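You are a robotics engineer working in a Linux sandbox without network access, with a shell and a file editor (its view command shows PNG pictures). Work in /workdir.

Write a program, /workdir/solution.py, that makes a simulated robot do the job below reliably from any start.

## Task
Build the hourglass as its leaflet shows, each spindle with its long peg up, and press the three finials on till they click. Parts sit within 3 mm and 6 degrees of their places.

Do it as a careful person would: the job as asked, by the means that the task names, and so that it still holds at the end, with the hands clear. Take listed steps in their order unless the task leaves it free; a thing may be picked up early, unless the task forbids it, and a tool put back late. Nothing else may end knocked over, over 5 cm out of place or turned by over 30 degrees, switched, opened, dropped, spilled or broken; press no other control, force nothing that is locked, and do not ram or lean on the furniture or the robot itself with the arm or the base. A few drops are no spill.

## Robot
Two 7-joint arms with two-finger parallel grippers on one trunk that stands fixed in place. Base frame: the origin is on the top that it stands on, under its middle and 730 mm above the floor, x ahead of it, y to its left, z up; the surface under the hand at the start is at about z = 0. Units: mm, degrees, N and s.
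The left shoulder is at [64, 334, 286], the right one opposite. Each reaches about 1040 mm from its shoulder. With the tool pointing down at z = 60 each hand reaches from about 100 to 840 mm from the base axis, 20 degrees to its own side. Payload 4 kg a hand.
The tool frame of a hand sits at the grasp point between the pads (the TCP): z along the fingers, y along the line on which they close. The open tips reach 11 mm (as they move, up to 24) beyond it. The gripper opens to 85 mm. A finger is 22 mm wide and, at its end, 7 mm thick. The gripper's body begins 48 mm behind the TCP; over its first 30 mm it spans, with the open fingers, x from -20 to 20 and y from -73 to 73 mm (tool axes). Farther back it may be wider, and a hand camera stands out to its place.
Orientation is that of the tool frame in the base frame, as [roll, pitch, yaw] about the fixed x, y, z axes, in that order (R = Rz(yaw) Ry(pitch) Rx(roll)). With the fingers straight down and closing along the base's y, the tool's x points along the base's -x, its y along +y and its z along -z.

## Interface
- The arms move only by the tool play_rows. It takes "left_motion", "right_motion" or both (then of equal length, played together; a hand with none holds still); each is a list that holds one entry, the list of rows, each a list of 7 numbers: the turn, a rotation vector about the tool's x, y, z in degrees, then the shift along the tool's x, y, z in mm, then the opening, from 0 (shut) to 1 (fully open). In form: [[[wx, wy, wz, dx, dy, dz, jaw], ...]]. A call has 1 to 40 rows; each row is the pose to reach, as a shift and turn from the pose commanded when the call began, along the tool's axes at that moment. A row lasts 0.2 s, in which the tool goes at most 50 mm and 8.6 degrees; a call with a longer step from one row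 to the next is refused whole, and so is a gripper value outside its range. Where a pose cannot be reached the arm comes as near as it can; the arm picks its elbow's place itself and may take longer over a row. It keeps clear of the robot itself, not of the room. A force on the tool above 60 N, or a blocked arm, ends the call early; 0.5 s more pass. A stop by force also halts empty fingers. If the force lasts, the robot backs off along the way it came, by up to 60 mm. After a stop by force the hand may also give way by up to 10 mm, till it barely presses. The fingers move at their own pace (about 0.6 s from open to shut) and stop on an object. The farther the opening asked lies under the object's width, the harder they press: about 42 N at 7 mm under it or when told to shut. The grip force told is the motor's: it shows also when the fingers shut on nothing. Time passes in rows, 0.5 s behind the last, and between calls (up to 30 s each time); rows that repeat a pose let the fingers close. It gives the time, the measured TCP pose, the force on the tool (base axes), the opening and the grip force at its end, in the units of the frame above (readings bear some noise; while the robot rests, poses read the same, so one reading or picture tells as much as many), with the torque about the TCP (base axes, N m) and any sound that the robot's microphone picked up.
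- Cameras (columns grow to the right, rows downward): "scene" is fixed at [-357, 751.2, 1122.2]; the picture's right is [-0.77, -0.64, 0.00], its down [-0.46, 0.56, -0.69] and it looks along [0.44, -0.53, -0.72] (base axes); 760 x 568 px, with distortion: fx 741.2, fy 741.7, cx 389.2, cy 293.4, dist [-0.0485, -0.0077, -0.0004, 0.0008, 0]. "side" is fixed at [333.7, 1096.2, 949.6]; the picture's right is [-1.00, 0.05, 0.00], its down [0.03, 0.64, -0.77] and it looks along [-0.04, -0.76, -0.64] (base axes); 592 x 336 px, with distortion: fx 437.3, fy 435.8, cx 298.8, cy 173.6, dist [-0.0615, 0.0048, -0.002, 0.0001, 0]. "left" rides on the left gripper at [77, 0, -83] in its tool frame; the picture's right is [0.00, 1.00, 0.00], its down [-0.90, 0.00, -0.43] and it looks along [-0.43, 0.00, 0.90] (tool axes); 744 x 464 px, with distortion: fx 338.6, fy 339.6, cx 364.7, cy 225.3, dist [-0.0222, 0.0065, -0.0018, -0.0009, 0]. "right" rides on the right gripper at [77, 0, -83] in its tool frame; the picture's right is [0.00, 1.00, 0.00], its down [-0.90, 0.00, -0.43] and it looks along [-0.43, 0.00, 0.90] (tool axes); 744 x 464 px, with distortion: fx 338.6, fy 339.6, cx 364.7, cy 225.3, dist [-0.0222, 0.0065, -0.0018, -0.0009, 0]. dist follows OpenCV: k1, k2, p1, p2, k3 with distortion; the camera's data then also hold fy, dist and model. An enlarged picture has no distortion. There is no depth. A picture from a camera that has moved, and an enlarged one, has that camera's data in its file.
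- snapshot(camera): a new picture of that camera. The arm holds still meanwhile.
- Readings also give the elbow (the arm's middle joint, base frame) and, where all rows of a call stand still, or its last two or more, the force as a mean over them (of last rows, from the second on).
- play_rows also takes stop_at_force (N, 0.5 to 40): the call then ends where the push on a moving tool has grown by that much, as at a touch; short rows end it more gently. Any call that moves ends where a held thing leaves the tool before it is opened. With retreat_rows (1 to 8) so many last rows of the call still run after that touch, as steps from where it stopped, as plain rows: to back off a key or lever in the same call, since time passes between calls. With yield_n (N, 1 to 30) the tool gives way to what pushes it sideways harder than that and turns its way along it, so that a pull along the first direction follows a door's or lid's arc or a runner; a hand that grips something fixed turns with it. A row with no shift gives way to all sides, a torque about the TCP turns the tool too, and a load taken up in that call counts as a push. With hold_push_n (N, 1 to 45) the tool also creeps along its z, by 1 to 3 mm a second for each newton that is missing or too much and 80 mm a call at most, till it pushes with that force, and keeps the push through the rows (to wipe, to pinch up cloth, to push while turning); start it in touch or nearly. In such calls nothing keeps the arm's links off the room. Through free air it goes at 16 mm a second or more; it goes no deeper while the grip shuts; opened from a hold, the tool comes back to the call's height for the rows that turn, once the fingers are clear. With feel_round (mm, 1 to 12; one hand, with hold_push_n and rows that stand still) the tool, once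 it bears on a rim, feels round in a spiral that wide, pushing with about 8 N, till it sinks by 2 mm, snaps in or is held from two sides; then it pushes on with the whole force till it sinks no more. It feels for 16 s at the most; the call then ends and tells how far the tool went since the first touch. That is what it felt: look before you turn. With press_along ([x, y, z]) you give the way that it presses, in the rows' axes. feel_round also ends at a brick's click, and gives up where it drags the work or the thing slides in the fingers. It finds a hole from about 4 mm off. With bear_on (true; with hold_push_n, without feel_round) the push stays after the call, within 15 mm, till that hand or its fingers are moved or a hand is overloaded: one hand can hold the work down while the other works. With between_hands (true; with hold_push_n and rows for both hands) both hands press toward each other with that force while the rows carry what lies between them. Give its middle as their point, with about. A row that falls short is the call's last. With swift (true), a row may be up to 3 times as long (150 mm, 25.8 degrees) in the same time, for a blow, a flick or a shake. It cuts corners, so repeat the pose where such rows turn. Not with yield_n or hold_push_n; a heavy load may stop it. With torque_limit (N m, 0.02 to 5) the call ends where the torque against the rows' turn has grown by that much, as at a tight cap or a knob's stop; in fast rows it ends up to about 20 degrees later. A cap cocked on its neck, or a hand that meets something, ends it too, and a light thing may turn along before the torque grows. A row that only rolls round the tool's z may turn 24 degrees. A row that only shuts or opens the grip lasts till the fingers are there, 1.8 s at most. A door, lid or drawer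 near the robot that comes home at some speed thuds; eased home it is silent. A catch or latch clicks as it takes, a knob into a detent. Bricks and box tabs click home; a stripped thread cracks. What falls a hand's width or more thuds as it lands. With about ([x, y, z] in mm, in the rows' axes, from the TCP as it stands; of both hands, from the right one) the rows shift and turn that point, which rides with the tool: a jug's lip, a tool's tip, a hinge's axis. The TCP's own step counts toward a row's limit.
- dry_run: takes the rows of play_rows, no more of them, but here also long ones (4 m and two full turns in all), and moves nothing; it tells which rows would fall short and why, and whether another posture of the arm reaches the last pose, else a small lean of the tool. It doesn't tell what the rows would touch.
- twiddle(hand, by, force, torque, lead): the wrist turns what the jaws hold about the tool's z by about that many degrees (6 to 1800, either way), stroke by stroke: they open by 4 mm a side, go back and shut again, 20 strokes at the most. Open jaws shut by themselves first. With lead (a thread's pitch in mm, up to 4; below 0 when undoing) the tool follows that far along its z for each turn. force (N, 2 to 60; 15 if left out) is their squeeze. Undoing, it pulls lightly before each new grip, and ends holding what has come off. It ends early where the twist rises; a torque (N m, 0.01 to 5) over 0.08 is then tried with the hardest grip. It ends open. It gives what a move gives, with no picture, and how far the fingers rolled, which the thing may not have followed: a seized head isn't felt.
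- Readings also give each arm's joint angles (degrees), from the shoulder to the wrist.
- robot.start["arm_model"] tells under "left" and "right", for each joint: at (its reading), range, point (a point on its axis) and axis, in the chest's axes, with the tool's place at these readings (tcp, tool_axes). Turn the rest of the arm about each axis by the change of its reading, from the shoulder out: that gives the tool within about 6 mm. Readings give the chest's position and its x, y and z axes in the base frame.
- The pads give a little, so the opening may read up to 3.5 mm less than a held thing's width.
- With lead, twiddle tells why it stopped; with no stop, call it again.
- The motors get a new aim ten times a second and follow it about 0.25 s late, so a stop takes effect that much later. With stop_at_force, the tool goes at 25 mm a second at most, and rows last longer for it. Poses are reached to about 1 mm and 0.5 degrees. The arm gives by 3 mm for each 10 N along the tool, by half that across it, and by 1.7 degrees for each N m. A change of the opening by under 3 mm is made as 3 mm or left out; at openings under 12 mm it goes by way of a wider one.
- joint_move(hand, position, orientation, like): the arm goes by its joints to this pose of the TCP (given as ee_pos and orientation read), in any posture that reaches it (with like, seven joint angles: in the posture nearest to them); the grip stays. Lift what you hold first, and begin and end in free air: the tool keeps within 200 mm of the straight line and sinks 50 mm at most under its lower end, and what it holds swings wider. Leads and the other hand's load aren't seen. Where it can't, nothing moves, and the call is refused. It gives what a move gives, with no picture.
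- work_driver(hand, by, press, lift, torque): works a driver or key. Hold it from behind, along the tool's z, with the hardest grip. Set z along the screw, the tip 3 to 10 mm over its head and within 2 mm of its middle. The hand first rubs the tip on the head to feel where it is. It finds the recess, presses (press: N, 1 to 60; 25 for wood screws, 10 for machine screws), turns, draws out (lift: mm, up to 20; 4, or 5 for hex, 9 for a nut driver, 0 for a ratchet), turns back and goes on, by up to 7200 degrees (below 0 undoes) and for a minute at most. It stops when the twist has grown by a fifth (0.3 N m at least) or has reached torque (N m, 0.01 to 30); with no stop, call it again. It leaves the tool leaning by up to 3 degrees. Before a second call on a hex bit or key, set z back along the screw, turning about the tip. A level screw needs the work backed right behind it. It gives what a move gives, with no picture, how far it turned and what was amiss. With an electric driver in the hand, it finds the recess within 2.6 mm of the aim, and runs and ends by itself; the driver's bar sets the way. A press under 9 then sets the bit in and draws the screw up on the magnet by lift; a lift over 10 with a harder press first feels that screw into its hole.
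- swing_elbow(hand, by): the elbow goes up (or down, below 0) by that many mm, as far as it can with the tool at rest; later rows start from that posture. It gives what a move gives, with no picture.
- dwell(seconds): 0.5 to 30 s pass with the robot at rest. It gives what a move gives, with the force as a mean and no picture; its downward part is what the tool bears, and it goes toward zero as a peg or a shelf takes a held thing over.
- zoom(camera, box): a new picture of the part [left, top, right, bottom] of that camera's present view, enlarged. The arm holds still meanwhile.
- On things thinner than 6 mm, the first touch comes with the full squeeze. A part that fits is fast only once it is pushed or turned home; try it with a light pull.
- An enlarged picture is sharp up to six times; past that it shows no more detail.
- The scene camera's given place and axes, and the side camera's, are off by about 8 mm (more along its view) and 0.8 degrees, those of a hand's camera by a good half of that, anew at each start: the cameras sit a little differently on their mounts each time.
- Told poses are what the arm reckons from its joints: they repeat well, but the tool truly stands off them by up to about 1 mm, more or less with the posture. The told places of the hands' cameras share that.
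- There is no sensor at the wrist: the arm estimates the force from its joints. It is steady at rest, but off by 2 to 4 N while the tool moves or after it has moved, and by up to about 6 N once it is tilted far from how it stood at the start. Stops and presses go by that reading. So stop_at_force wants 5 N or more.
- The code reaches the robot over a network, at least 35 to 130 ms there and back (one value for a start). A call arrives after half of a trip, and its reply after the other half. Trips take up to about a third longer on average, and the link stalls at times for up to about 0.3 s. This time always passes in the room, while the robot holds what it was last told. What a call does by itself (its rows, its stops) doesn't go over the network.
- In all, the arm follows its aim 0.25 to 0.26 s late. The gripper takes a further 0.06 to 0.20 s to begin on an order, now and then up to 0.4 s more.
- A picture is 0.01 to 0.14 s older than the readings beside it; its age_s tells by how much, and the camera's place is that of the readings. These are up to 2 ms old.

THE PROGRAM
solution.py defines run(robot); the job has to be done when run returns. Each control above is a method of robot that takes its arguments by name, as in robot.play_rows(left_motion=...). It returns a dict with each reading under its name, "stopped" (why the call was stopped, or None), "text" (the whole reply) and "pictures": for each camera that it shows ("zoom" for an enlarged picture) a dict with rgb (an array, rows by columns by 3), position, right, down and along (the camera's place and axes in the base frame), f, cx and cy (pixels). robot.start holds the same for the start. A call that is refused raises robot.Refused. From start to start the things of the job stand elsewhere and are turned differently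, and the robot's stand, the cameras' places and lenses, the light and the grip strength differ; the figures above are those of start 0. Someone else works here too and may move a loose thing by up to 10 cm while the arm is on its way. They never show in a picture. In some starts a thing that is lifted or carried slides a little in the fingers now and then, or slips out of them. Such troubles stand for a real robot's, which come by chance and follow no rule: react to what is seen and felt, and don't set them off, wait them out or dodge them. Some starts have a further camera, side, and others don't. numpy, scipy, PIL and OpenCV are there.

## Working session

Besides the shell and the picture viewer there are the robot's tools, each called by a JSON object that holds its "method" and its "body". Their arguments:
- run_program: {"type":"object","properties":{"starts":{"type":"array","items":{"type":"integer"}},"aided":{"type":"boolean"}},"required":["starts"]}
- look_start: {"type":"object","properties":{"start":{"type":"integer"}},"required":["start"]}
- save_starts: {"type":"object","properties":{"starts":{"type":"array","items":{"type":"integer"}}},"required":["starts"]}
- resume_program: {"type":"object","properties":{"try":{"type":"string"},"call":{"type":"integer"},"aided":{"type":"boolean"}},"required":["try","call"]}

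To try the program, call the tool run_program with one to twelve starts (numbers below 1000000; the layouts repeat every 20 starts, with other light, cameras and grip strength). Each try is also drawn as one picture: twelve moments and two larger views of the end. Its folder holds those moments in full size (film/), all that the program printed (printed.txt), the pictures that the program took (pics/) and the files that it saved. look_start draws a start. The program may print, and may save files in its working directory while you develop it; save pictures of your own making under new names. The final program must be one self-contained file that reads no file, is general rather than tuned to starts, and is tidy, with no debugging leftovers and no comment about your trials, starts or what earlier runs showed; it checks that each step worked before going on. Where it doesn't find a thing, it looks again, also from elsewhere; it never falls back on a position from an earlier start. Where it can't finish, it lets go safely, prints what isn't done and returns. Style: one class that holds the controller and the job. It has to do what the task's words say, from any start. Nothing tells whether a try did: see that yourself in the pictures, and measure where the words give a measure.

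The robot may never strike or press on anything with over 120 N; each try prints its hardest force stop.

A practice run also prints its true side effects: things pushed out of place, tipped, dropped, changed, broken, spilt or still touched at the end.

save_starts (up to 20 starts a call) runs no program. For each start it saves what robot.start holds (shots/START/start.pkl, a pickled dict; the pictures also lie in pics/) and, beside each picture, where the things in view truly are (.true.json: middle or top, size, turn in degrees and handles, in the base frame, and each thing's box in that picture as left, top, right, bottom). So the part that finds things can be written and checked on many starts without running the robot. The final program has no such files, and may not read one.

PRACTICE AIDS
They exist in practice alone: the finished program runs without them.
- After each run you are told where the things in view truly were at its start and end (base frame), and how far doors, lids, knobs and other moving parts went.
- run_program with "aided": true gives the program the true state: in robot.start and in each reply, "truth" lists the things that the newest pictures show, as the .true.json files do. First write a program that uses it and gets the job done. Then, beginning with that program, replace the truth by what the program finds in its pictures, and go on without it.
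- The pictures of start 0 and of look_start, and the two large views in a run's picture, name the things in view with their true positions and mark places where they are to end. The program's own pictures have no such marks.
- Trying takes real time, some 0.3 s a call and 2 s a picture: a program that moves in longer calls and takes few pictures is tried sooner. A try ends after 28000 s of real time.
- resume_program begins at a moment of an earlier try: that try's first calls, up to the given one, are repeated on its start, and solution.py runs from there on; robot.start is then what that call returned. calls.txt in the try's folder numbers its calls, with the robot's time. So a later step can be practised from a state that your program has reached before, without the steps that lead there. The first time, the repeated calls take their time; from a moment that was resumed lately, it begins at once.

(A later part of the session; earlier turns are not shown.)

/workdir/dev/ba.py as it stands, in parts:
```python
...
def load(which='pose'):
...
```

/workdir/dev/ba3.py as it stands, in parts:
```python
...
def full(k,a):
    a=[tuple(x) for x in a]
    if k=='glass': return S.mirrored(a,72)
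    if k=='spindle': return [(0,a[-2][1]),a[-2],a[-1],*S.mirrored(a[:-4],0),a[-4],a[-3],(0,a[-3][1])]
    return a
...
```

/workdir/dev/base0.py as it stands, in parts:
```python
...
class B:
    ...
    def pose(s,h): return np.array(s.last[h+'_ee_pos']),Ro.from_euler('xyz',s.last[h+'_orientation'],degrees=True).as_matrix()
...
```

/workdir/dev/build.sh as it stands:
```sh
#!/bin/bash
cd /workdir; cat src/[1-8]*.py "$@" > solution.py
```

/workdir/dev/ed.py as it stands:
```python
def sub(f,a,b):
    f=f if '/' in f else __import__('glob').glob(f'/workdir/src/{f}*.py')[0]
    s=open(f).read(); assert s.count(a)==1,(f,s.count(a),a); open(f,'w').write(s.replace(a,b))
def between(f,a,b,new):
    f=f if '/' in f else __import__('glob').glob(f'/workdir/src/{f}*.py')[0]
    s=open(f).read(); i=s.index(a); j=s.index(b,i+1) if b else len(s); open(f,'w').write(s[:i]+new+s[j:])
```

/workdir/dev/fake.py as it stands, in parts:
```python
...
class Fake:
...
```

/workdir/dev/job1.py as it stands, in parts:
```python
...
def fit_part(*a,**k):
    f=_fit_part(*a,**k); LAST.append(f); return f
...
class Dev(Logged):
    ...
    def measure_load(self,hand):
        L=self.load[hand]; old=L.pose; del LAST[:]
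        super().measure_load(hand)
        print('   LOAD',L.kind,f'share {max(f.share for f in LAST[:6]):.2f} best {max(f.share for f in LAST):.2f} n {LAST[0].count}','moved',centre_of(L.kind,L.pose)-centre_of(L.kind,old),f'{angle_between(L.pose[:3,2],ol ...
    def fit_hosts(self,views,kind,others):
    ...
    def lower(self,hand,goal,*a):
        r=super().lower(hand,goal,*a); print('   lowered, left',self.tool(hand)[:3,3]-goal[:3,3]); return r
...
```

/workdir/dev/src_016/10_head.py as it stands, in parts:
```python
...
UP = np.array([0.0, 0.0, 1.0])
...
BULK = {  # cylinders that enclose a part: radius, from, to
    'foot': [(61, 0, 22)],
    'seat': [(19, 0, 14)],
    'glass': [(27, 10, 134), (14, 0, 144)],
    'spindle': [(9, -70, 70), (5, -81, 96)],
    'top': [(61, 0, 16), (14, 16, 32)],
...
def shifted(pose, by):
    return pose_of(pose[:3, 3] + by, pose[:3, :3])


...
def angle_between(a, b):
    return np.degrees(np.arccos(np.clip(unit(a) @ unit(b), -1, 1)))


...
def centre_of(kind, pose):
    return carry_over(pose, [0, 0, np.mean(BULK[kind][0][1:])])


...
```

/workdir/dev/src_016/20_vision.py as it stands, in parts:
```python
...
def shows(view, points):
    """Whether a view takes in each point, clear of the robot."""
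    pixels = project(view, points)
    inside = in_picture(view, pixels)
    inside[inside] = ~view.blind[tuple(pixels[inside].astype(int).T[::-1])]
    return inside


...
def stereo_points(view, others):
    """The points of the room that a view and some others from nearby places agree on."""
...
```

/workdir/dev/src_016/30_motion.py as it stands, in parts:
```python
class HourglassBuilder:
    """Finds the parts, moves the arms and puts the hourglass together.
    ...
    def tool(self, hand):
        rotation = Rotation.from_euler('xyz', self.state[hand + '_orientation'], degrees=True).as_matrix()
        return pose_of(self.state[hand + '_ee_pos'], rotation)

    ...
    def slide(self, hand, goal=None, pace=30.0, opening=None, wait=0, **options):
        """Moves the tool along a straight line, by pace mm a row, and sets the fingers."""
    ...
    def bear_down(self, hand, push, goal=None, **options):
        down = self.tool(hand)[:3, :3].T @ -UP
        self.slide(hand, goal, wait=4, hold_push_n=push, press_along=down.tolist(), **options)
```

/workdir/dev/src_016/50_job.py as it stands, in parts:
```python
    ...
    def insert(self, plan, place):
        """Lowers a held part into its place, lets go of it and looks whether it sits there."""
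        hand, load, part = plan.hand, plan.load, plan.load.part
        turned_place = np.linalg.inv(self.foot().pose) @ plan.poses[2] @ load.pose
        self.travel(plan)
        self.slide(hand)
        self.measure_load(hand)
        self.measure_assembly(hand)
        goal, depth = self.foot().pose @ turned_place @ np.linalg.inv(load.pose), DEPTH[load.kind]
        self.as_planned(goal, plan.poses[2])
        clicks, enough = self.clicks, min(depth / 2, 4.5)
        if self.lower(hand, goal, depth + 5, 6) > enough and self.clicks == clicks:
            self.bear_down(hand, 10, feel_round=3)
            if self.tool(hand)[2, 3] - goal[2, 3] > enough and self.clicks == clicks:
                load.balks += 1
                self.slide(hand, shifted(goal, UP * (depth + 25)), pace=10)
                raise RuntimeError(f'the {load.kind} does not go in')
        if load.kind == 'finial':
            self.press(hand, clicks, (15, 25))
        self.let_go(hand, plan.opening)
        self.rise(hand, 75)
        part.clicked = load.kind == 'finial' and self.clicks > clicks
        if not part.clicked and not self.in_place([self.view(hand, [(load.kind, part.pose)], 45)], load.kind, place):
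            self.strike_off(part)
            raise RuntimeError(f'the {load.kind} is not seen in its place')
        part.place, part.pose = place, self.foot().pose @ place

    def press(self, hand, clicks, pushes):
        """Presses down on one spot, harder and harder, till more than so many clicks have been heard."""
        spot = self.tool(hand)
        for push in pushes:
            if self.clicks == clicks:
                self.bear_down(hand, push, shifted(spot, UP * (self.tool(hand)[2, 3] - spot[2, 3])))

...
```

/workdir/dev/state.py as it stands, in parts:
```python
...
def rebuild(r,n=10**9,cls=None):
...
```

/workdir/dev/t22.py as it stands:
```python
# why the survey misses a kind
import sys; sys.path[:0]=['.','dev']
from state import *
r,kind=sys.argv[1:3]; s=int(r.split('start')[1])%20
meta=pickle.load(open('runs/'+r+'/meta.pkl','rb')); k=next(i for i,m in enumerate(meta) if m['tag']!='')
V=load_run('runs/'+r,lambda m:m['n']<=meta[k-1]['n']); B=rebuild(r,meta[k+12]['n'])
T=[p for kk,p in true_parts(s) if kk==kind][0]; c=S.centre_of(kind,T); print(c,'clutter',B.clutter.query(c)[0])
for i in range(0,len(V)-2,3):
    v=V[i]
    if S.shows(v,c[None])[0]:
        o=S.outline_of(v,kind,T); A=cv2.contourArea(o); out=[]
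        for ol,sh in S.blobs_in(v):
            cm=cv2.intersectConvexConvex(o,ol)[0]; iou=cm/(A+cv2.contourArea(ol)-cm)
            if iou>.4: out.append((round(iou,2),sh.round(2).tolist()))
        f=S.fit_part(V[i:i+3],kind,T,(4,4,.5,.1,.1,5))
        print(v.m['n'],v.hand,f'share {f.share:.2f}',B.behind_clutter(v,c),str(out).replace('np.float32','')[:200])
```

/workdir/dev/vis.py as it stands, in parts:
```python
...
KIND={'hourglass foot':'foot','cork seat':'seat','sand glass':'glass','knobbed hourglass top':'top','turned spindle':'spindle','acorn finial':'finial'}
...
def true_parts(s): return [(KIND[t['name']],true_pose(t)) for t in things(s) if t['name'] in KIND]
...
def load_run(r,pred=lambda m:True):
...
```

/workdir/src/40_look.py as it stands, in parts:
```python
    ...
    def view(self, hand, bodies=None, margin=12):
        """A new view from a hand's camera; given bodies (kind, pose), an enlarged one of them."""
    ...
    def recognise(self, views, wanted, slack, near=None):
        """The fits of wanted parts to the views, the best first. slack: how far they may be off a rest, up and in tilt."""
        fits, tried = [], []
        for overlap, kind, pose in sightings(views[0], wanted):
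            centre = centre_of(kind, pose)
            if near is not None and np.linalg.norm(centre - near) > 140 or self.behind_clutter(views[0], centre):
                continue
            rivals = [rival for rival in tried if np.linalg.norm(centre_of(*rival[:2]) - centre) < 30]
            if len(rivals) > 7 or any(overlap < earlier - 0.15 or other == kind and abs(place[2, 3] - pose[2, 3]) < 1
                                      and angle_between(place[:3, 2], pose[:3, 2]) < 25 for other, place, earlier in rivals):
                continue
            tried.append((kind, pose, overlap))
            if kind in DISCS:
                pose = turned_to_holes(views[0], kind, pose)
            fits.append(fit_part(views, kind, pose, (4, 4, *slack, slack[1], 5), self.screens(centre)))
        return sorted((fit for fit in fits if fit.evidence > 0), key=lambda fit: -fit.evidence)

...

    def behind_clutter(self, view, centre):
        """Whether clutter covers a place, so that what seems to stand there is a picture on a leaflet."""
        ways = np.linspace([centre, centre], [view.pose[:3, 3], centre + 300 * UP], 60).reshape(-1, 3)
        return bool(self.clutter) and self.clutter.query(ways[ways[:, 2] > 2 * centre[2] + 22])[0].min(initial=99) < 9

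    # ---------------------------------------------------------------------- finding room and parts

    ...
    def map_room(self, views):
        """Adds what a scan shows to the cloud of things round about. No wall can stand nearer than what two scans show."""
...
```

```bash
cd /workdir && sed -i "s/B=rebuild(r,meta\[k+12\]\['n'\])/B=rebuild(r)/" dev/t22.py; python dev/t22.py 016_start27 foot;python dev/t22.py 016_start27 top
```

```text
[ 308. -227.   11.] clutter 169.8646520027048
8 left share 0.41 False [(0.81, [0.550000011920929, 0.11999999731779099, -0.3700000047683716]), (0.82, [0.550000011920929, 0.12999999523162842, -0.3700000047683716]), (0.82, [0.5600000023841858, 0.12999999523162842, -0.37000
15 right share 0.75 False [(0.89, [0.20999999344348907, 0.17000000178813934, -0.05999999865889549]), (0.57, [0.25999999046325684, 0.15000000596046448, -0.12999999523162842]), (0.93, [0.17000000178813934, 0.17000000178813934, -
22 left share 0.54 False [(0.86, [0.44999998807907104, 0.14000000059604645, -0.3199999928474426]), (0.87, [0.44999998807907104, 0.14000000059604645, -0.3199999928474426]), (0.88, [0.46000000834465027, 0.14000000059604645, -0.
43 right share 0.69 False [(0.92, [0.46000000834465027, 0.15000000596046448, -0.27000001072883606]), (0.92, [0.46000000834465027, 0.15000000596046448, -0.27000001072883606]), (0.89, [0.4699999988079071, 0.15000000596046448, -0
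50 right share 0.67 False [(0.93, [0.30000001192092896, 0.1899999976158142, -0.18000000715255737]), (0.92, [0.3400000035762787, 0.1899999976158142, -0.20000000298023224]), (0.93, [0.30000001192092896, 0.18000000715255737, -0.1
57 right share 0.65 False [(0.88, [0.5099999904632568, 0.14000000059604645, -0.27000001072883606]), (0.87, [0.5099999904632568, 0.14000000059604645, -0.27000001072883606]), (0.82, [0.5199999809265137, 0.14000000059604645, -0.2
[401. -61.   8.] clutter 191.22238362702208
8 left share 0.75 False [(0.87, [0.3400000035762787, 0.11999999731779099, -0.1599999964237213]), (0.87, [0.3799999952316284, 0.11999999731779099, -0.1899999976158142]), (0.41, [0.4699999988079071, 0.12999999523162842, -0.259
15 right share 0.72 False [(0.97, [0.36000001430511475, 0.14000000059604645, -0.2199999988079071]), (0.91, [0.38999998569488525, 0.14000000059604645, -0.23999999463558197]), (0.93, [0.28999999165534973, 0.14000000059604645, -0
22 left share 0.71 False [(0.8, [0.27000001072883606, 0.14000000059604645, -0.07000000029802322]), (0.62, [0.30000001192092896, 0.11999999731779099, -0.10000000149011612]), (0.87, [0.23999999463558197, 0.14000000059604645, -0
29 left share 0.45 False [(0.81, [0.41999998688697815, 0.17000000178813934, -0.28999999165534973]), (0.81, [0.4300000071525574, 0.17000000178813934, -0.30000001192092896]), (0.82, [0.47999998927116394, 0.17000000178813934, -0
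50 right share 0.72 False [(0.86, [0.2199999988079071, 0.15000000596046448, -0.23000000417232513]), (0.81, [0.18000000715255737, 0.15000000596046448, -0.07999999821186066])]
57 right share 0.82 False [(0.97, [0.4300000071525574, 0.10999999940395355, -0.25999999046325684]), (0.97, [0.4399999976158142, 0.10999999940395355, -0.25999999046325684]), (0.61, [0.5099999904632568, 0.10999999940395355, -0.3
64 right share 0.78 False [(0.67, [0.23999999463558197, 0.1599999964237213, 0.07000000029802322]), (0.65, [0.3100000023841858, 0.17000000178813934, 0.019999999552965164]), (0.41, [0.1899999976158142, 0.14000000059604645, 0.079
85 left share 0.58 False [(0.8, [0.3700000047683716, 0.15000000596046448, -0.33000001311302185]), (0.79, [0.4099999964237213, 0.14000000059604645, -0.3400000035762787]), (0.52, [0.4699999988079071, 0.14000000059604645, -0.370
```

```bash
cd /workdir && cat > dev/t23.py <<'EOF'
# replays the survey's mapping and stock-taking on logged views
import sys; sys.path[:0]=['.','dev']
from state import *
for r in sys.argv[1:]:
    s=int(r.split('start')[1])%20; meta=pickle.load(open('runs/'+r+'/meta.pkl','rb')); k=next(i for i,m in enumerate(meta) if m['tag']!='')
    V=load_run('runs/'+r,lambda m:m['n']<=meta[k-1]['n']); B=S.HourglassBuilder(Fake(S,s)); scans=[V[i:i+3] for i in range(0,len(V)-2,3)]
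    f='runs/'+r+'/cloud.pkl'
    if not os.path.exists(f): pickle.dump([S.stereo_points(vs[1],vs[::2]) for vs in scans],open(f,'wb'))
    it=iter(pickle.load(open(f,'rb'))); sp=S.stereo_points; S.stereo_points=lambda *a:next(it)
    for vs in scans: B.map_room(vs)
    S.stereo_points=sp
    for kind,p in true_parts(s):
        c=S.centre_of(kind,p); hid=[B.behind_clutter(vs[0],c) for vs in scans if S.shows(vs[0],c[None])[0]]
        D=B.clutter.data; near=D[np.linalg.norm((D-c)[:,:2],axis=1)<25]
        if any(hid): print(r,kind,c.round(),'hidden in',sum(hid),'of',len(hid),'clutter above at z',np.unique(near[:,2]),len(near))
EOF
export OMP_NUM_THREADS=1; python dev/t23.py 016_start27 016_start21 016_start26 016_start30 & python dev/t23.py 016_start32 016_start33 016_start34 016_start20; wait
```

```text
016_start32 finial [395. 124.  12.] hidden in 1 of 5 clutter above at z [] 0
016_start33 seat [ 172. -230.    7.] hidden in 2 of 9 clutter above at z [] 0
016_start27 foot [ 308. -227.   11.] hidden in 6 of 6 clutter above at z [50.] 19
016_start27 seat [ 521. -116.    7.] hidden in 2 of 7 clutter above at z [50.] 4
016_start27 top [401. -61.   8.] hidden in 8 of 8 clutter above at z [50.] 20
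```

```bash
cd /workdir && cat > /tmp/e5.py <<'EOF'
import sys; sys.path.insert(0,'/workdir/dev')
from ed import *
between('40','    def behind_clutter','    # ---------------------------------------------------------------------- finding room','''    def behind_clutter(self, view, kind, centre):
        """Whether clutter covers a place, so that the part that seems to stand there is a picture on a leaflet."""
        ways = np.linspace([centre, centre], [view.pose[:3, 3], centre + 300 * UP], 60).reshape(-1, 3)
        ways = ways[ways[:, 2] > 2 * centre[2] + BULK[kind][0][0] + 12]
        return bool(self.clutter) and self.clutter.query(ways)[0].min(initial=99) < 9

''')
sub('40','self.behind_clutter(views[0], centre)','self.behind_clutter(views[0], kind, centre)')
EOF
python /tmp/e5.py; sed -n '196,219p' runs/016_start30/log.txt | cut -c1-170; sed -n '354,380p;424,450p' runs/016_start30/log.txt | cut -c1-170
```

```text
> insert right
  #192 jr t420 279.7 -184.7 231.8 F -4.0 0.0 -1.7 w 18.1 (7s)
  #193 jr t422 199.6 -180.2 212.0 F -2.7 -0.9 -1.6 w 18.1 (3s)
  #194 jr t424 180.1 -244.4 204.4 F -1.3 -0.1 -1.4 w 18.1 (3s)
  #195 pr t424 180.2 -244.2 204.4 F -1.3 -0.2 -1.5 w 18.1 (1s)
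   LOAD spindle share 0.71 best 0.71 n 518 moved [ 0.67 -0.16  1.48] 0.4 off [-0.8  0.8 -0.3] tilt 0.2/0
   HOSTS spindle share 0.70 n 235 moved [-1.23  1.41 -0.59] -1.3 off [-0.8  0.7 -0. ] yaw -1.7 tilt 0.0/0
  #198 pr t428 202.4 -250.3 185.2 F -1.8 -0.5 -1.7 w 18.1 (4s)
  #199 pr t429 204.2 -250.6 185.0 F -1.9 -0.3 -0.9 w 18.1 (2s)
  #200 pr t431 204.0 -250.1 179.9 F -1.3 -0.6 -0.4 w 17.8 (3s) stopped in row 5 (right hand): the force on the tool changed by as much as was asked; the commanded pose no
   lowered, left [ 0.56  0.2  10.7 ]
  #201 pr t448 207.3 -251.1 178.3 F -2.4 1.2 6.6 w 17.8 (40s) the right tool went since the first touch: [2.6, -0.9, -1.5]
  #202 pr t449 202.1 -250.6 202.8 F -1.5 -0.3 -1.6 w 17.8 (3s)
Setback: the spindle does not go in.
> insert right
  #203 jr t450 179.3 -242.7 205.3 F -0.5 -1.1 -0.7 w 17.8 (3s)
  #204 pr t451 179.5 -242.7 205.3 F -0.6 -1.2 -0.7 w 17.8 (1s)
   LOAD spindle share 0.75 best 0.75 n 534 moved [ 1.57  0.1  -0.61] 1.6 off [-0.6  0.2 -0.5] tilt 1.7/1
   HOSTS spindle share 0.69 n 234 moved [-0.38 -0.03  0.  ] -0.2 off [-1.2  0.7 -0. ] yaw -1.8 tilt 0.0/0
  #207 pr t455 203.0 -249.9 185.2 F -2.8 0.2 -1.3 w 17.8 (4s)
  #208 pr t456 202.9 -249.5 183.8 F -1.2 -0.1 -2.0 w 17.8 (1s)
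  #209 pr t458 202.0 -249.9 167.7 F -2.0 0.0 -1.3 w 17.8 (5s) stopped in row 8 (right hand): the force on the tool changed by as much as was asked; the commanded pose now
   lowered, left [-0.43  0.02 -0.71]
  #210 pr t459 202.0 -249.9 167.6 F -1.9 0.3 -1.9 w 29.6 (3s)
  #318 pr t702 163.6 -27.4 82.0 F 0.7 -1.0 -3.1 w 21.8 (3s)
> insert right
  #319 jr t706 257.7 -190.7 275.4 F -1.5 -0.5 -0.8 w 21.8 (7s)
  #320 jr t707 213.0 -257.3 240.4 F -0.5 -1.2 -2.4 w 21.8 (4s)
  #321 pr t708 213.1 -257.2 240.5 F -0.5 -1.2 -2.5 w 21.8 (1s)
   LOAD finial share 0.80 best 0.80 n 160 moved [-1.06  0.21  0.67] 0.2 off [ 0.1  0.3 -0.6] tilt 0.2/0
   HOSTS finial share 0.67 n 663 moved [-0.82  0.09 -0.14] 0.2 off [-0.4  0.7 -0.1] yaw 0.7 tilt 0.1/0
  #324 pr t712 199.0 -248.3 220.0 F -1.1 -1.8 0.2 w 21.8 (3s)
  #325 pr t712 198.8 -248.2 221.0 F -2.2 -1.7 0.3 w 21.8 (1s)
  #326 pr t714 198.9 -248.0 205.9 F -0.6 -0.1 0.6 w 21.5 (6s) stopped in row 8 (right hand): the force on the tool changed by as much as was asked; the commanded pose now
   lowered, left [0.13 0.4  0.34]
  #327 pr t716 200.4 -247.5 204.3 F -0.8 -0.9 12.7 w 21.5 (5s)
  #328 pr t718 199.9 -247.3 201.9 F -2.3 -0.8 23.9 w 21.1 (7s)
  #329 pr t718 198.2 -248.1 202.0 F 0.0 -0.5 6.9 w 21.1 (4s)
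  #330 pr t720 198.2 -248.1 202.1 F -0.9 -0.7 -1.8 w 33.7 (5s)
  #331 pr t722 197.6 -248.2 274.6 F -1.4 0.7 -2.5 w 33.7 (2s)
   HOSTS finial share 0.71 n 662 moved [-0.21  0.67  0.02] -0.3 off [-0.6  1.4 -0. ] yaw 0.4 tilt 0.0/0
   PLACED finial True share 0.82 n 158 tilt 0.4 off [-0.4  1.  -0.2] tilt 0.4/0
> press_home finial 18
  #333 jr t725 199.7 -249.1 271.6 F -0.9 0.2 -2.0 w 33.7 (3s)
  #334 pr t726 199.7 -249.2 271.6 F -0.4 0.6 -2.1 w 0.0 (2s)
  #335 pr t728 199.9 -248.9 242.2 F -1.9 0.2 -0.8 w 0.0 (2s)
  #336 pr t729 199.9 -249.0 240.9 F -1.8 -0.5 -0.8 w 0.0 (1s)
  #337 pr t731 200.3 -248.2 228.5 F -1.7 -0.4 0.7 w 0.0 (6s) stopped in row 7 (right hand): the force on the tool changed by as much as was asked; the commanded pose now 
   lowered, left [0.5  0.72 1.74]
  #338 pr t732 200.7 -248.2 228.1 F -2.0 -0.9 13.3 w 0.0 (7s)
  #339 pr t734 202.1 -247.6 226.8 F -1.5 -0.4 24.7 w 0.0 (7s) heard: snap
  #374 jr t821 335.8 -71.1 181.3 F -0.3 -0.3 -2.3 w 21.8 (7s)
  #375 jr t823 321.2 -14.9 264.1 F 1.0 -1.2 -0.3 w 21.8 (5s)
  #376 jr t826 271.3 -239.9 241.2 F -0.5 -0.8 -1.3 w 21.8 (6s)
  #377 pr t827 271.5 -239.7 241.1 F -0.5 -0.8 -1.3 w 21.8 (2s)
   LOAD finial share 0.82 best 0.82 n 165 moved [-0.28  0.27  0.84] 0.5 off [-0.4  0.1 -0.6] tilt 0.6/0
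   HOSTS finial share 0.67 n 988 moved [ 0.35  0.66 -0.06] -0.1 off [-0.1  0.6 -0.1] yaw 0.3 tilt 0.0/0
  #380 pr t830 279.1 -226.2 222.5 F -1.1 -1.6 -1.8 w 21.8 (5s)
  #381 pr t831 278.8 -227.4 221.5 F -0.6 -2.4 -1.3 w 21.8 (2s)
  #382 pr t833 279.9 -227.1 208.2 F -2.1 -0.6 1.4 w 21.8 (8s) stopped in row 7 (right hand): the force on the tool changed by as much as was asked; the commanded pose now
   lowered, left [ 0.69 -0.27  1.15]
  #383 pr t835 280.2 -226.3 207.4 F -1.3 -1.1 12.5 w 21.8 (5s)
  #384 pr t836 280.2 -226.5 204.1 F -1.3 -0.7 26.1 w 21.1 (6s)
  #385 pr t837 279.5 -227.1 204.4 F -0.5 -1.1 7.5 w 21.1 (3s)
  #386 pr t839 279.3 -227.2 204.6 F -1.0 -1.3 -1.5 w 33.7 (4s)
  #387 pr t841 278.9 -227.9 276.9 F 0.1 -2.5 -2.0 w 33.7 (1s)
   HOSTS finial share 0.70 n 824 moved [ 0.07 -0.22 -0.01] 0.0 off [-0.   0.4 -0.1] yaw 0.3 tilt 0.0/0
   PLACED finial True share 0.82 n 160 tilt 0.1 off [0.2 0.5 0.3] tilt 0.1/0
> press_home finial 19
  #389 jr t844 276.5 -232.5 271.9 F -1.5 -0.6 -0.9 w 33.7 (4s)
  #390 pr t846 276.5 -232.4 271.9 F -1.6 -0.5 -1.0 w 0.0 (2s)
  #391 pr t848 276.3 -231.9 241.4 F -1.5 -0.9 -0.3 w 0.0 (2s)
  #392 pr t848 276.0 -232.0 241.3 F -1.1 -1.0 -0.5 w 0.0 (1s)
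  #393 pr t851 277.0 -231.3 228.5 F -1.4 0.0 2.5 w 0.0 (4s) stopped in row 7 (right hand): the force on the tool changed by as much as was asked; the commanded pose now l
   lowered, left [0.83 0.87 1.79]
  #394 pr t852 277.6 -231.7 227.8 F -1.9 0.4 13.9 w 0.0 (8s)
  #395 pr t854 278.3 -230.4 226.6 F -2.1 0.6 25.0 w 0.0 (7s) heard: snap
  #396 pr t855 276.5 -231.9 276.5 F -1.2 -0.4 -0.4 w 0.0 (5s)
```

```bash
cd /workdir && python - <<'EOF'
import glob,re
n=0
for f in sorted(glob.glob('runs/01[456]_*/log.txt')):
    L=open(f).read().split('\n'); tag=''
    for i,l in enumerate(L):
        if l.startswith('> ') and not l.startswith('> park'): tag=l
        if 'LOAD' in l: kind=l.split()[1]
        if 'lowered' in l and tag.startswith(('> insert','> set_down','> press_home')):
            n+=1
            if 'stopped' not in L[i-1]: print(f[5:17],tag,kind,l,L[i-1][:90])
print(n)
EOF
```

```text
014_start0/l > insert left finial    lowered, left [ 0.27 -1.21 -0.15]   #385 pl t785 188.1 -130.5 204.5 F -1.2 -0.2 10.7 w 21.7 (9s)
014_start11/ > insert right glass    lowered, left [ 1.01  0.14 -0.82]   #168 pr t345 613.4 43.7 136.9 F -0.6 -1.5 4.5 w 52.8 (3s)
014_start11/ > insert right spindle    lowered, left [ 0.35  0.31 -0.98]   #198 pr t409 584.4 8.5 168.1 F 0.2 -0.3 6.7 w 17.5 (5s)
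014_start11/ > insert left top    lowered, left [ 0.77 -0.23  0.17]   #330 pl t787 612.2 48.9 211.0 F 0.5 -0.6 5.7 w 27.4 (8s)
014_start11/ > insert left finial    lowered, left [ 0.76 -0.42 -0.7 ]   #352 pl t827 586.9 5.6 204.3 F 0.4 1.3 6.2 w 21.7 (9s) heard: snap
014_start11/ > insert left finial    lowered, left [ 0.98 -0.07  0.87]   #373 pl t874 649.3 38.8 208.0 F 0.1 -0.9 6.1 w 21.7 (10s)
014_start2/l > insert right spindle    lowered, left [ 1.18  0.3  -1.39]   #206 pr t396 479.6 72.7 167.2 F -0.8 -0.9 7.9 w 17.5 (5s)
014_start2/l > insert right spindle    lowered, left [ 0.37 -0.19 -1.62]   #276 pr t541 421.8 124.6 167.9 F 0.6 -2.0 8.9 w 17.5 (5s)
014_start2/l > insert right top    lowered, left [ 0.1   0.45 -0.88]   #300 pr t585 464.8 116.4 204.2 F -0.3 -0.6 7.4 w 28.1 (9s)
014_start2/l > insert right finial    lowered, left [0.78 1.22 0.07]   #324 pr t628 480.1 73.2 204.0 F 0.1 -0.1 9.9 w 22.0 (6s)
014_start2/l > insert left finial    lowered, left [ 1.41  0.41 -0.42]   #349 pl t669 495.7 150.1 203.7 F -0.5 -2.1 12.2 w 22.0 (7s) heard: snap
014_start5/l > insert left finial    lowered, left [ 1.37 -1.18 -0.03]   #411 pl t859 420.6 -125.4 207.0 F -0.9 -0.5 9.5 w 21.6 (7s)
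015_start21/ > insert right spindle    lowered, left [ 1.35  0.06 -0.82]   #255 pr t512 349.7 -88.8 169.4 F -3.6 -0.8 9.6 w 17.6 (5s)
015_start24/ > insert right spindle    lowered, left [ 0.41  0.68 -1.26]   #247 pr t490 529.9 15.8 168.5 F 1.5 -1.5 9.4 w 17.6 (5s)
015_start24/ > insert right top    lowered, left [ 0.28  0.33 -0.68]   #325 pr t659 488.8 37.6 204.1 F 0.2 -1.9 7.8 w 28.0 (7s)
015_start24/ > insert right finial    lowered, left [0.22 0.57 0.57]   #348 pr t696 487.4 83.8 205.1 F 0.3 -1.0 8.9 w 21.6 (8s)
015_start24/ > insert left finial    lowered, left [ 0.09  0.34 -0.73]   #414 pl t825 509.9 10.8 205.0 F -1.9 -2.1 12.0 w 19.9 (7s) heard: snap
015_start26/ > insert right glass    lowered, left [ 0.53  0.39 -0.83]   #168 pr t306 266.4 195.7 137.4 F -0.8 -1.2 7.5 w 53.2 (3s)
015_start26/ > insert right spindle    lowered, left [ 0.64  0.27 -0.94]   #204 pr t408 245.9 237.9 169.5 F 0.7 -0.9 8.4 w 17.7 (5s)
015_start26/ > insert right spindle    lowered, left [ 0.3   0.01 -0.14]   #280 pr t570 312.1 193.6 168.4 F -0.6 -0.7 8.7 w 17.7 (5s)
015_start27/ > insert left glass    lowered, left [-0.36 -0.72 -0.74]   #168 pl t328 307.8 -226.2 135.9 F -1.3 1.4 7.2 w 53.2 (2s)
015_start29/ > insert left spindle    lowered, left [ 0.19 -0.26  0.16]   #374 pl t826 215.6 -334.7 166.6 F 0.8 2.0 9.5 w 17.5 (4s)
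015_start29/ > insert left finial    lowered, left [-0.11 -1.81  0.19]   #472 pl t1000 215.2 -335.0 207.5 F 1.5 0.6 9.0 w 22.0 (6s)
015_start35/ > insert right spindle    lowered, left [ 0.34  0.4  -1.59]   #283 pr t585 528.8 27.8 167.8 F 0.3 -0.8 6.8 w 17.7 (4s)
015_start35/ > insert left finial    lowered, left [ 0.91 -1.97  0.74]   #370 pl t755 501.2 -48.4 205.0 F -1.1 1.1 7.8 w 21.6 (5s)
015_start36/ > insert left glass    lowered, left [ 0.16 -0.49 -0.81]   #170 pl t340 341.2 -160.9 135.6 F 0.3 2.7 7.2 w 52.6 (3s)
015_start36/ > set_down right top    lowered, left [ 0.51 -0.3  -0.44]   #465 pr t1137 401.1 -3.8 44.5 F 1.7 0.2 6.0 w 27.7 (3s)
015_start38/ > insert right spindle    lowered, left [ 1.48  0.56 -0.92]   #280 pr t549 471.4 -34.5 167.2 F -3.9 -2.8 8.8 w 17.6 (5s)
015_start38/ > insert left top    lowered, left [ 0.19 -0.46 -0.23]   #316 pl t619 426.0 -45.1 204.1 F -0.6 1.7 7.3 w 27.2 (9s)
015_start38/ > insert left finial    lowered, left [ 0.73 -1.    0.17]   #339 pl t656 409.4 -87.9 204.2 F -0.5 0.3 8.2 w 21.6 (7s)
015_start38/ > insert left finial    lowered, left [ 1.52 -1.    0.79]   #361 pl t692 470.2 -36.6 204.6 F -0.5 0.4 8.9 w 22.1 (6s)
015_start38/ > press_home finial 20 finial    lowered, left [ 0.98 -1.12  1.27]   #372 pl t708 470.0 -37.0 228.1 F 0.0 2.0 8.6 w 0.0 (4s)
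016_start22/ > insert left glass    lowered, left [ 1.04 -0.46 -0.85]   #177 pl t328 465.8 115.2 136.3 F -0.3 -0.9 6.2 w 52.8 (4s)
016_start22/ > insert right spindle    lowered, left [ 0.44  0.2  -2.36]   #210 pr t404 479.4 75.1 167.3 F 2.2 -0.5 5.9 w 17.7 (3s)
016_start22/ > insert left spindle    lowered, left [ 0.07  0.3  -0.24]   #246 pl t480 496.1 149.8 169.5 F -0.5 0.8 8.1 w 17.7 (3s)
016_start22/ > insert right top    lowered, left [-0.01  0.73 -0.57]   #304 pr t600 466.8 116.4 203.8 F 0.9 -0.8 8.9 w 28.1 (7s)
016_start22/ > insert right finial    lowered, left [ 1.45  0.71 -0.18]   #328 pr t645 482.1 73.0 205.2 F 0.5 2.4 9.2 w 22.1 (7s)
016_start25/ > insert right spindle    lowered, left [ 1.12  0.17 -1.05]   #234 pr t474 418.0 -128.8 168.4 F -0.8 0.2 12.4 w 17.6 (5s)
016_start26/ > insert right spindle    lowered, left [ 0.47 -0.11 -0.03]   #217 pr t465 241.2 156.8 169.3 F 0.1 0.7 9.3 w 17.7 (5s)
016_start26/ > insert right spindle    lowered, left [ 0.26 -0.23 -0.45]   #292 pr t628 244.9 236.4 168.9 F 0.4 -1.1 8.7 w 17.7 (4s)
016_start27/ > insert left finial    lowered, left [ 0.31 -0.85  1.53]   #424 pl t977 349.8 -205.9 205.7 F -0.1 0.2 10.0 w 22.0 (7s)
016_start30/ > insert left glass    lowered, left [ 0.58 -0.35  0.14]   #164 pl t340 243.6 -263.4 136.8 F -1.0 1.6 8.9 w 53.3 (4s)
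016_start30/ > insert left spindle    lowered, left [-0.16 -0.47  0.08]   #280 pl t622 277.9 -233.3 168.4 F -1.3 3.2 10.6 w 17.8 (4s)
016_start33/ > insert left finial    lowered, left [ 0.94 -1.06 -1.  ]   #350 pl t767 397.2 -111.6 204.0 F -0.9 -0.3 7.2 w 21.2 (7s)
016_start33/ > press_home finial 21 finial    lowered, left [ 0.47 -0.82  0.93]   #361 pl t784 396.7 -111.5 227.8 F 0.3 -1.5 9.5 w 0.0 (4s)
016_start33/ > press_home finial 20 finial    lowered, left [ 0.05 -1.31  1.13]   #395 pl t846 318.5 -98.6 227.9 F 0.3 -1.4 10.5 w 0.0 (3s)
016_start34/ > insert right glass    lowered, left [ 0.04 -0.41 -0.9 ]   #216 pr t448 395.6 -560.4 136.1 F 0.1 1.7 4.9 w 53.2 (2s)
016_start36/ > insert left finial    lowered, left [-0.49 -1.43  0.81]   #372 pl t773 356.0 -206.2 205.7 F -1.9 2.1 9.7 w 21.4 (11s)
289
```

```bash
cd /workdir && cat > /tmp/e6.py <<'EOF'
import sys; sys.path.insert(0,'/workdir/dev')
from ed import *
between('50','''        if self.lower(hand, goal, depth + 5, 6) > enough''','''        if load.kind == 'finial':
            self.press(hand, clicks, (15, 25))''','''        if self.lower(hand, goal, depth + 5, 6) > enough and self.clicks == clicks:
            self.bear_down(hand, 10, feel_round=3)
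        if not -4.5 < self.tool(hand)[2, 3] - goal[2, 3] <= enough and self.clicks == clicks:
            load.balks += 1
            self.slide(hand, shifted(goal, UP * (depth + 25)), pace=10)
            raise RuntimeError(f'the {load.kind} does not come to rest in its place')
''')
sub('/workdir/dev/job1.py',"f'share {max(f.share for f in LAST[:6]):.2f}","f'share {max(f.share for f in LAST[:18 if L.kind==\"glass\" else 6]):.2f}")
EOF
python /tmp/e6.py; dev/build.sh; cat > dev/t24.py <<'EOF'
# replays measure_load on logged views
import sys; sys.path[:0]=['.','dev']
from state import *
for a in sys.argv[1:]:
    r,n=a.split(':'); v,=load_run('runs/'+r,lambda m:m['n']==int(n)); B=rebuild(r,int(n)); h=v.hand; k,p=v.m['load']
    B.load[h]=SimpleNamespace(kind=k,pose=p); B.view=lambda *a:v; B.tool=lambda h:v.m['tool']; t=time.process_time(); B.measure_load(h)
    P=v.m['tool']@B.load[h].pose; T=[t for t in v.m['truth'] if KIND.get(t['name'])==k][0]
    print(a,S.centre_of(k,P)-T['centre'],S.angle_between(P[:3,2],S.UP),T['tilt'],S.fit_part([v],k,P,np.full(6,1e-3)).share,time.process_time()-t)
EOF
python dev/t24.py 016_start27:174 016_start27:183 016_start21:196 016_start26:175 016_start23:259; python dev/t23.py 016_start27 2>&1 | tail -1
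```

```text
016_start27:174 [ 0.21 -0.48 -0.3 ] 3.909348866774929 4 0.5870942893822436 3.353462065
016_start27:183 [ 0.3  -0.17 -0.12] 4.988829506409707 5 0.5804189460815007 4.428895989999999
016_start21:196 [ 0.15 -0.55  0.73] 0.3770274898374202 1 0.588790262877275 3.6695991570000004
016_start26:175 [ 0.44  0.5  -0.65] 0.412281576383658 0 0.6336050824218027 3.1368136249999985
016_start23:259 [-0.85  0.6  -0.52] 2.4934755497221235 2 0.6097381624310817 4.081056783000001
TypeError: HourglassBuilder.behind_clutter() missing 1 required positional argument: 'centre'
```

```bash
cd /workdir && sed -i 's/B.behind_clutter(vs\[0\],c)/B.behind_clutter(vs[0],kind,c)/' dev/t23.py && python dev/t23.py 016_start27; cat > dev/sb.sh <<'EOF'
#!/bin/bash
# setbacks of the logs of a run
for f in /workdir/runs/$1_start*/log.txt; do echo "== $(basename $(dirname $f))"; grep -n -E "Setback|> search|> find_a|> set_down|> review|Traceback|Giving|Not done|blocked|over 60|force on the tool was|thud|crack" $f | sed -E 's/ F [-0-9. ]+ w / w /' | cut -c1-130 | awk -F: '{k=$0; sub(/^[0-9]+:/,"",k); if(k!=p) print; p=k}' | head -${2:-14}; done
EOF
chmod +x dev/sb.sh; dev/build.sh dev/harness.py dev/job1.py && python -c "import solution" && rm -rf dev/src_017 && cp -r src dev/src_017
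```

```text
016_start27 seat [ 521. -116.    7.] hidden in 1 of 7 clutter above at z [50.] 4
```

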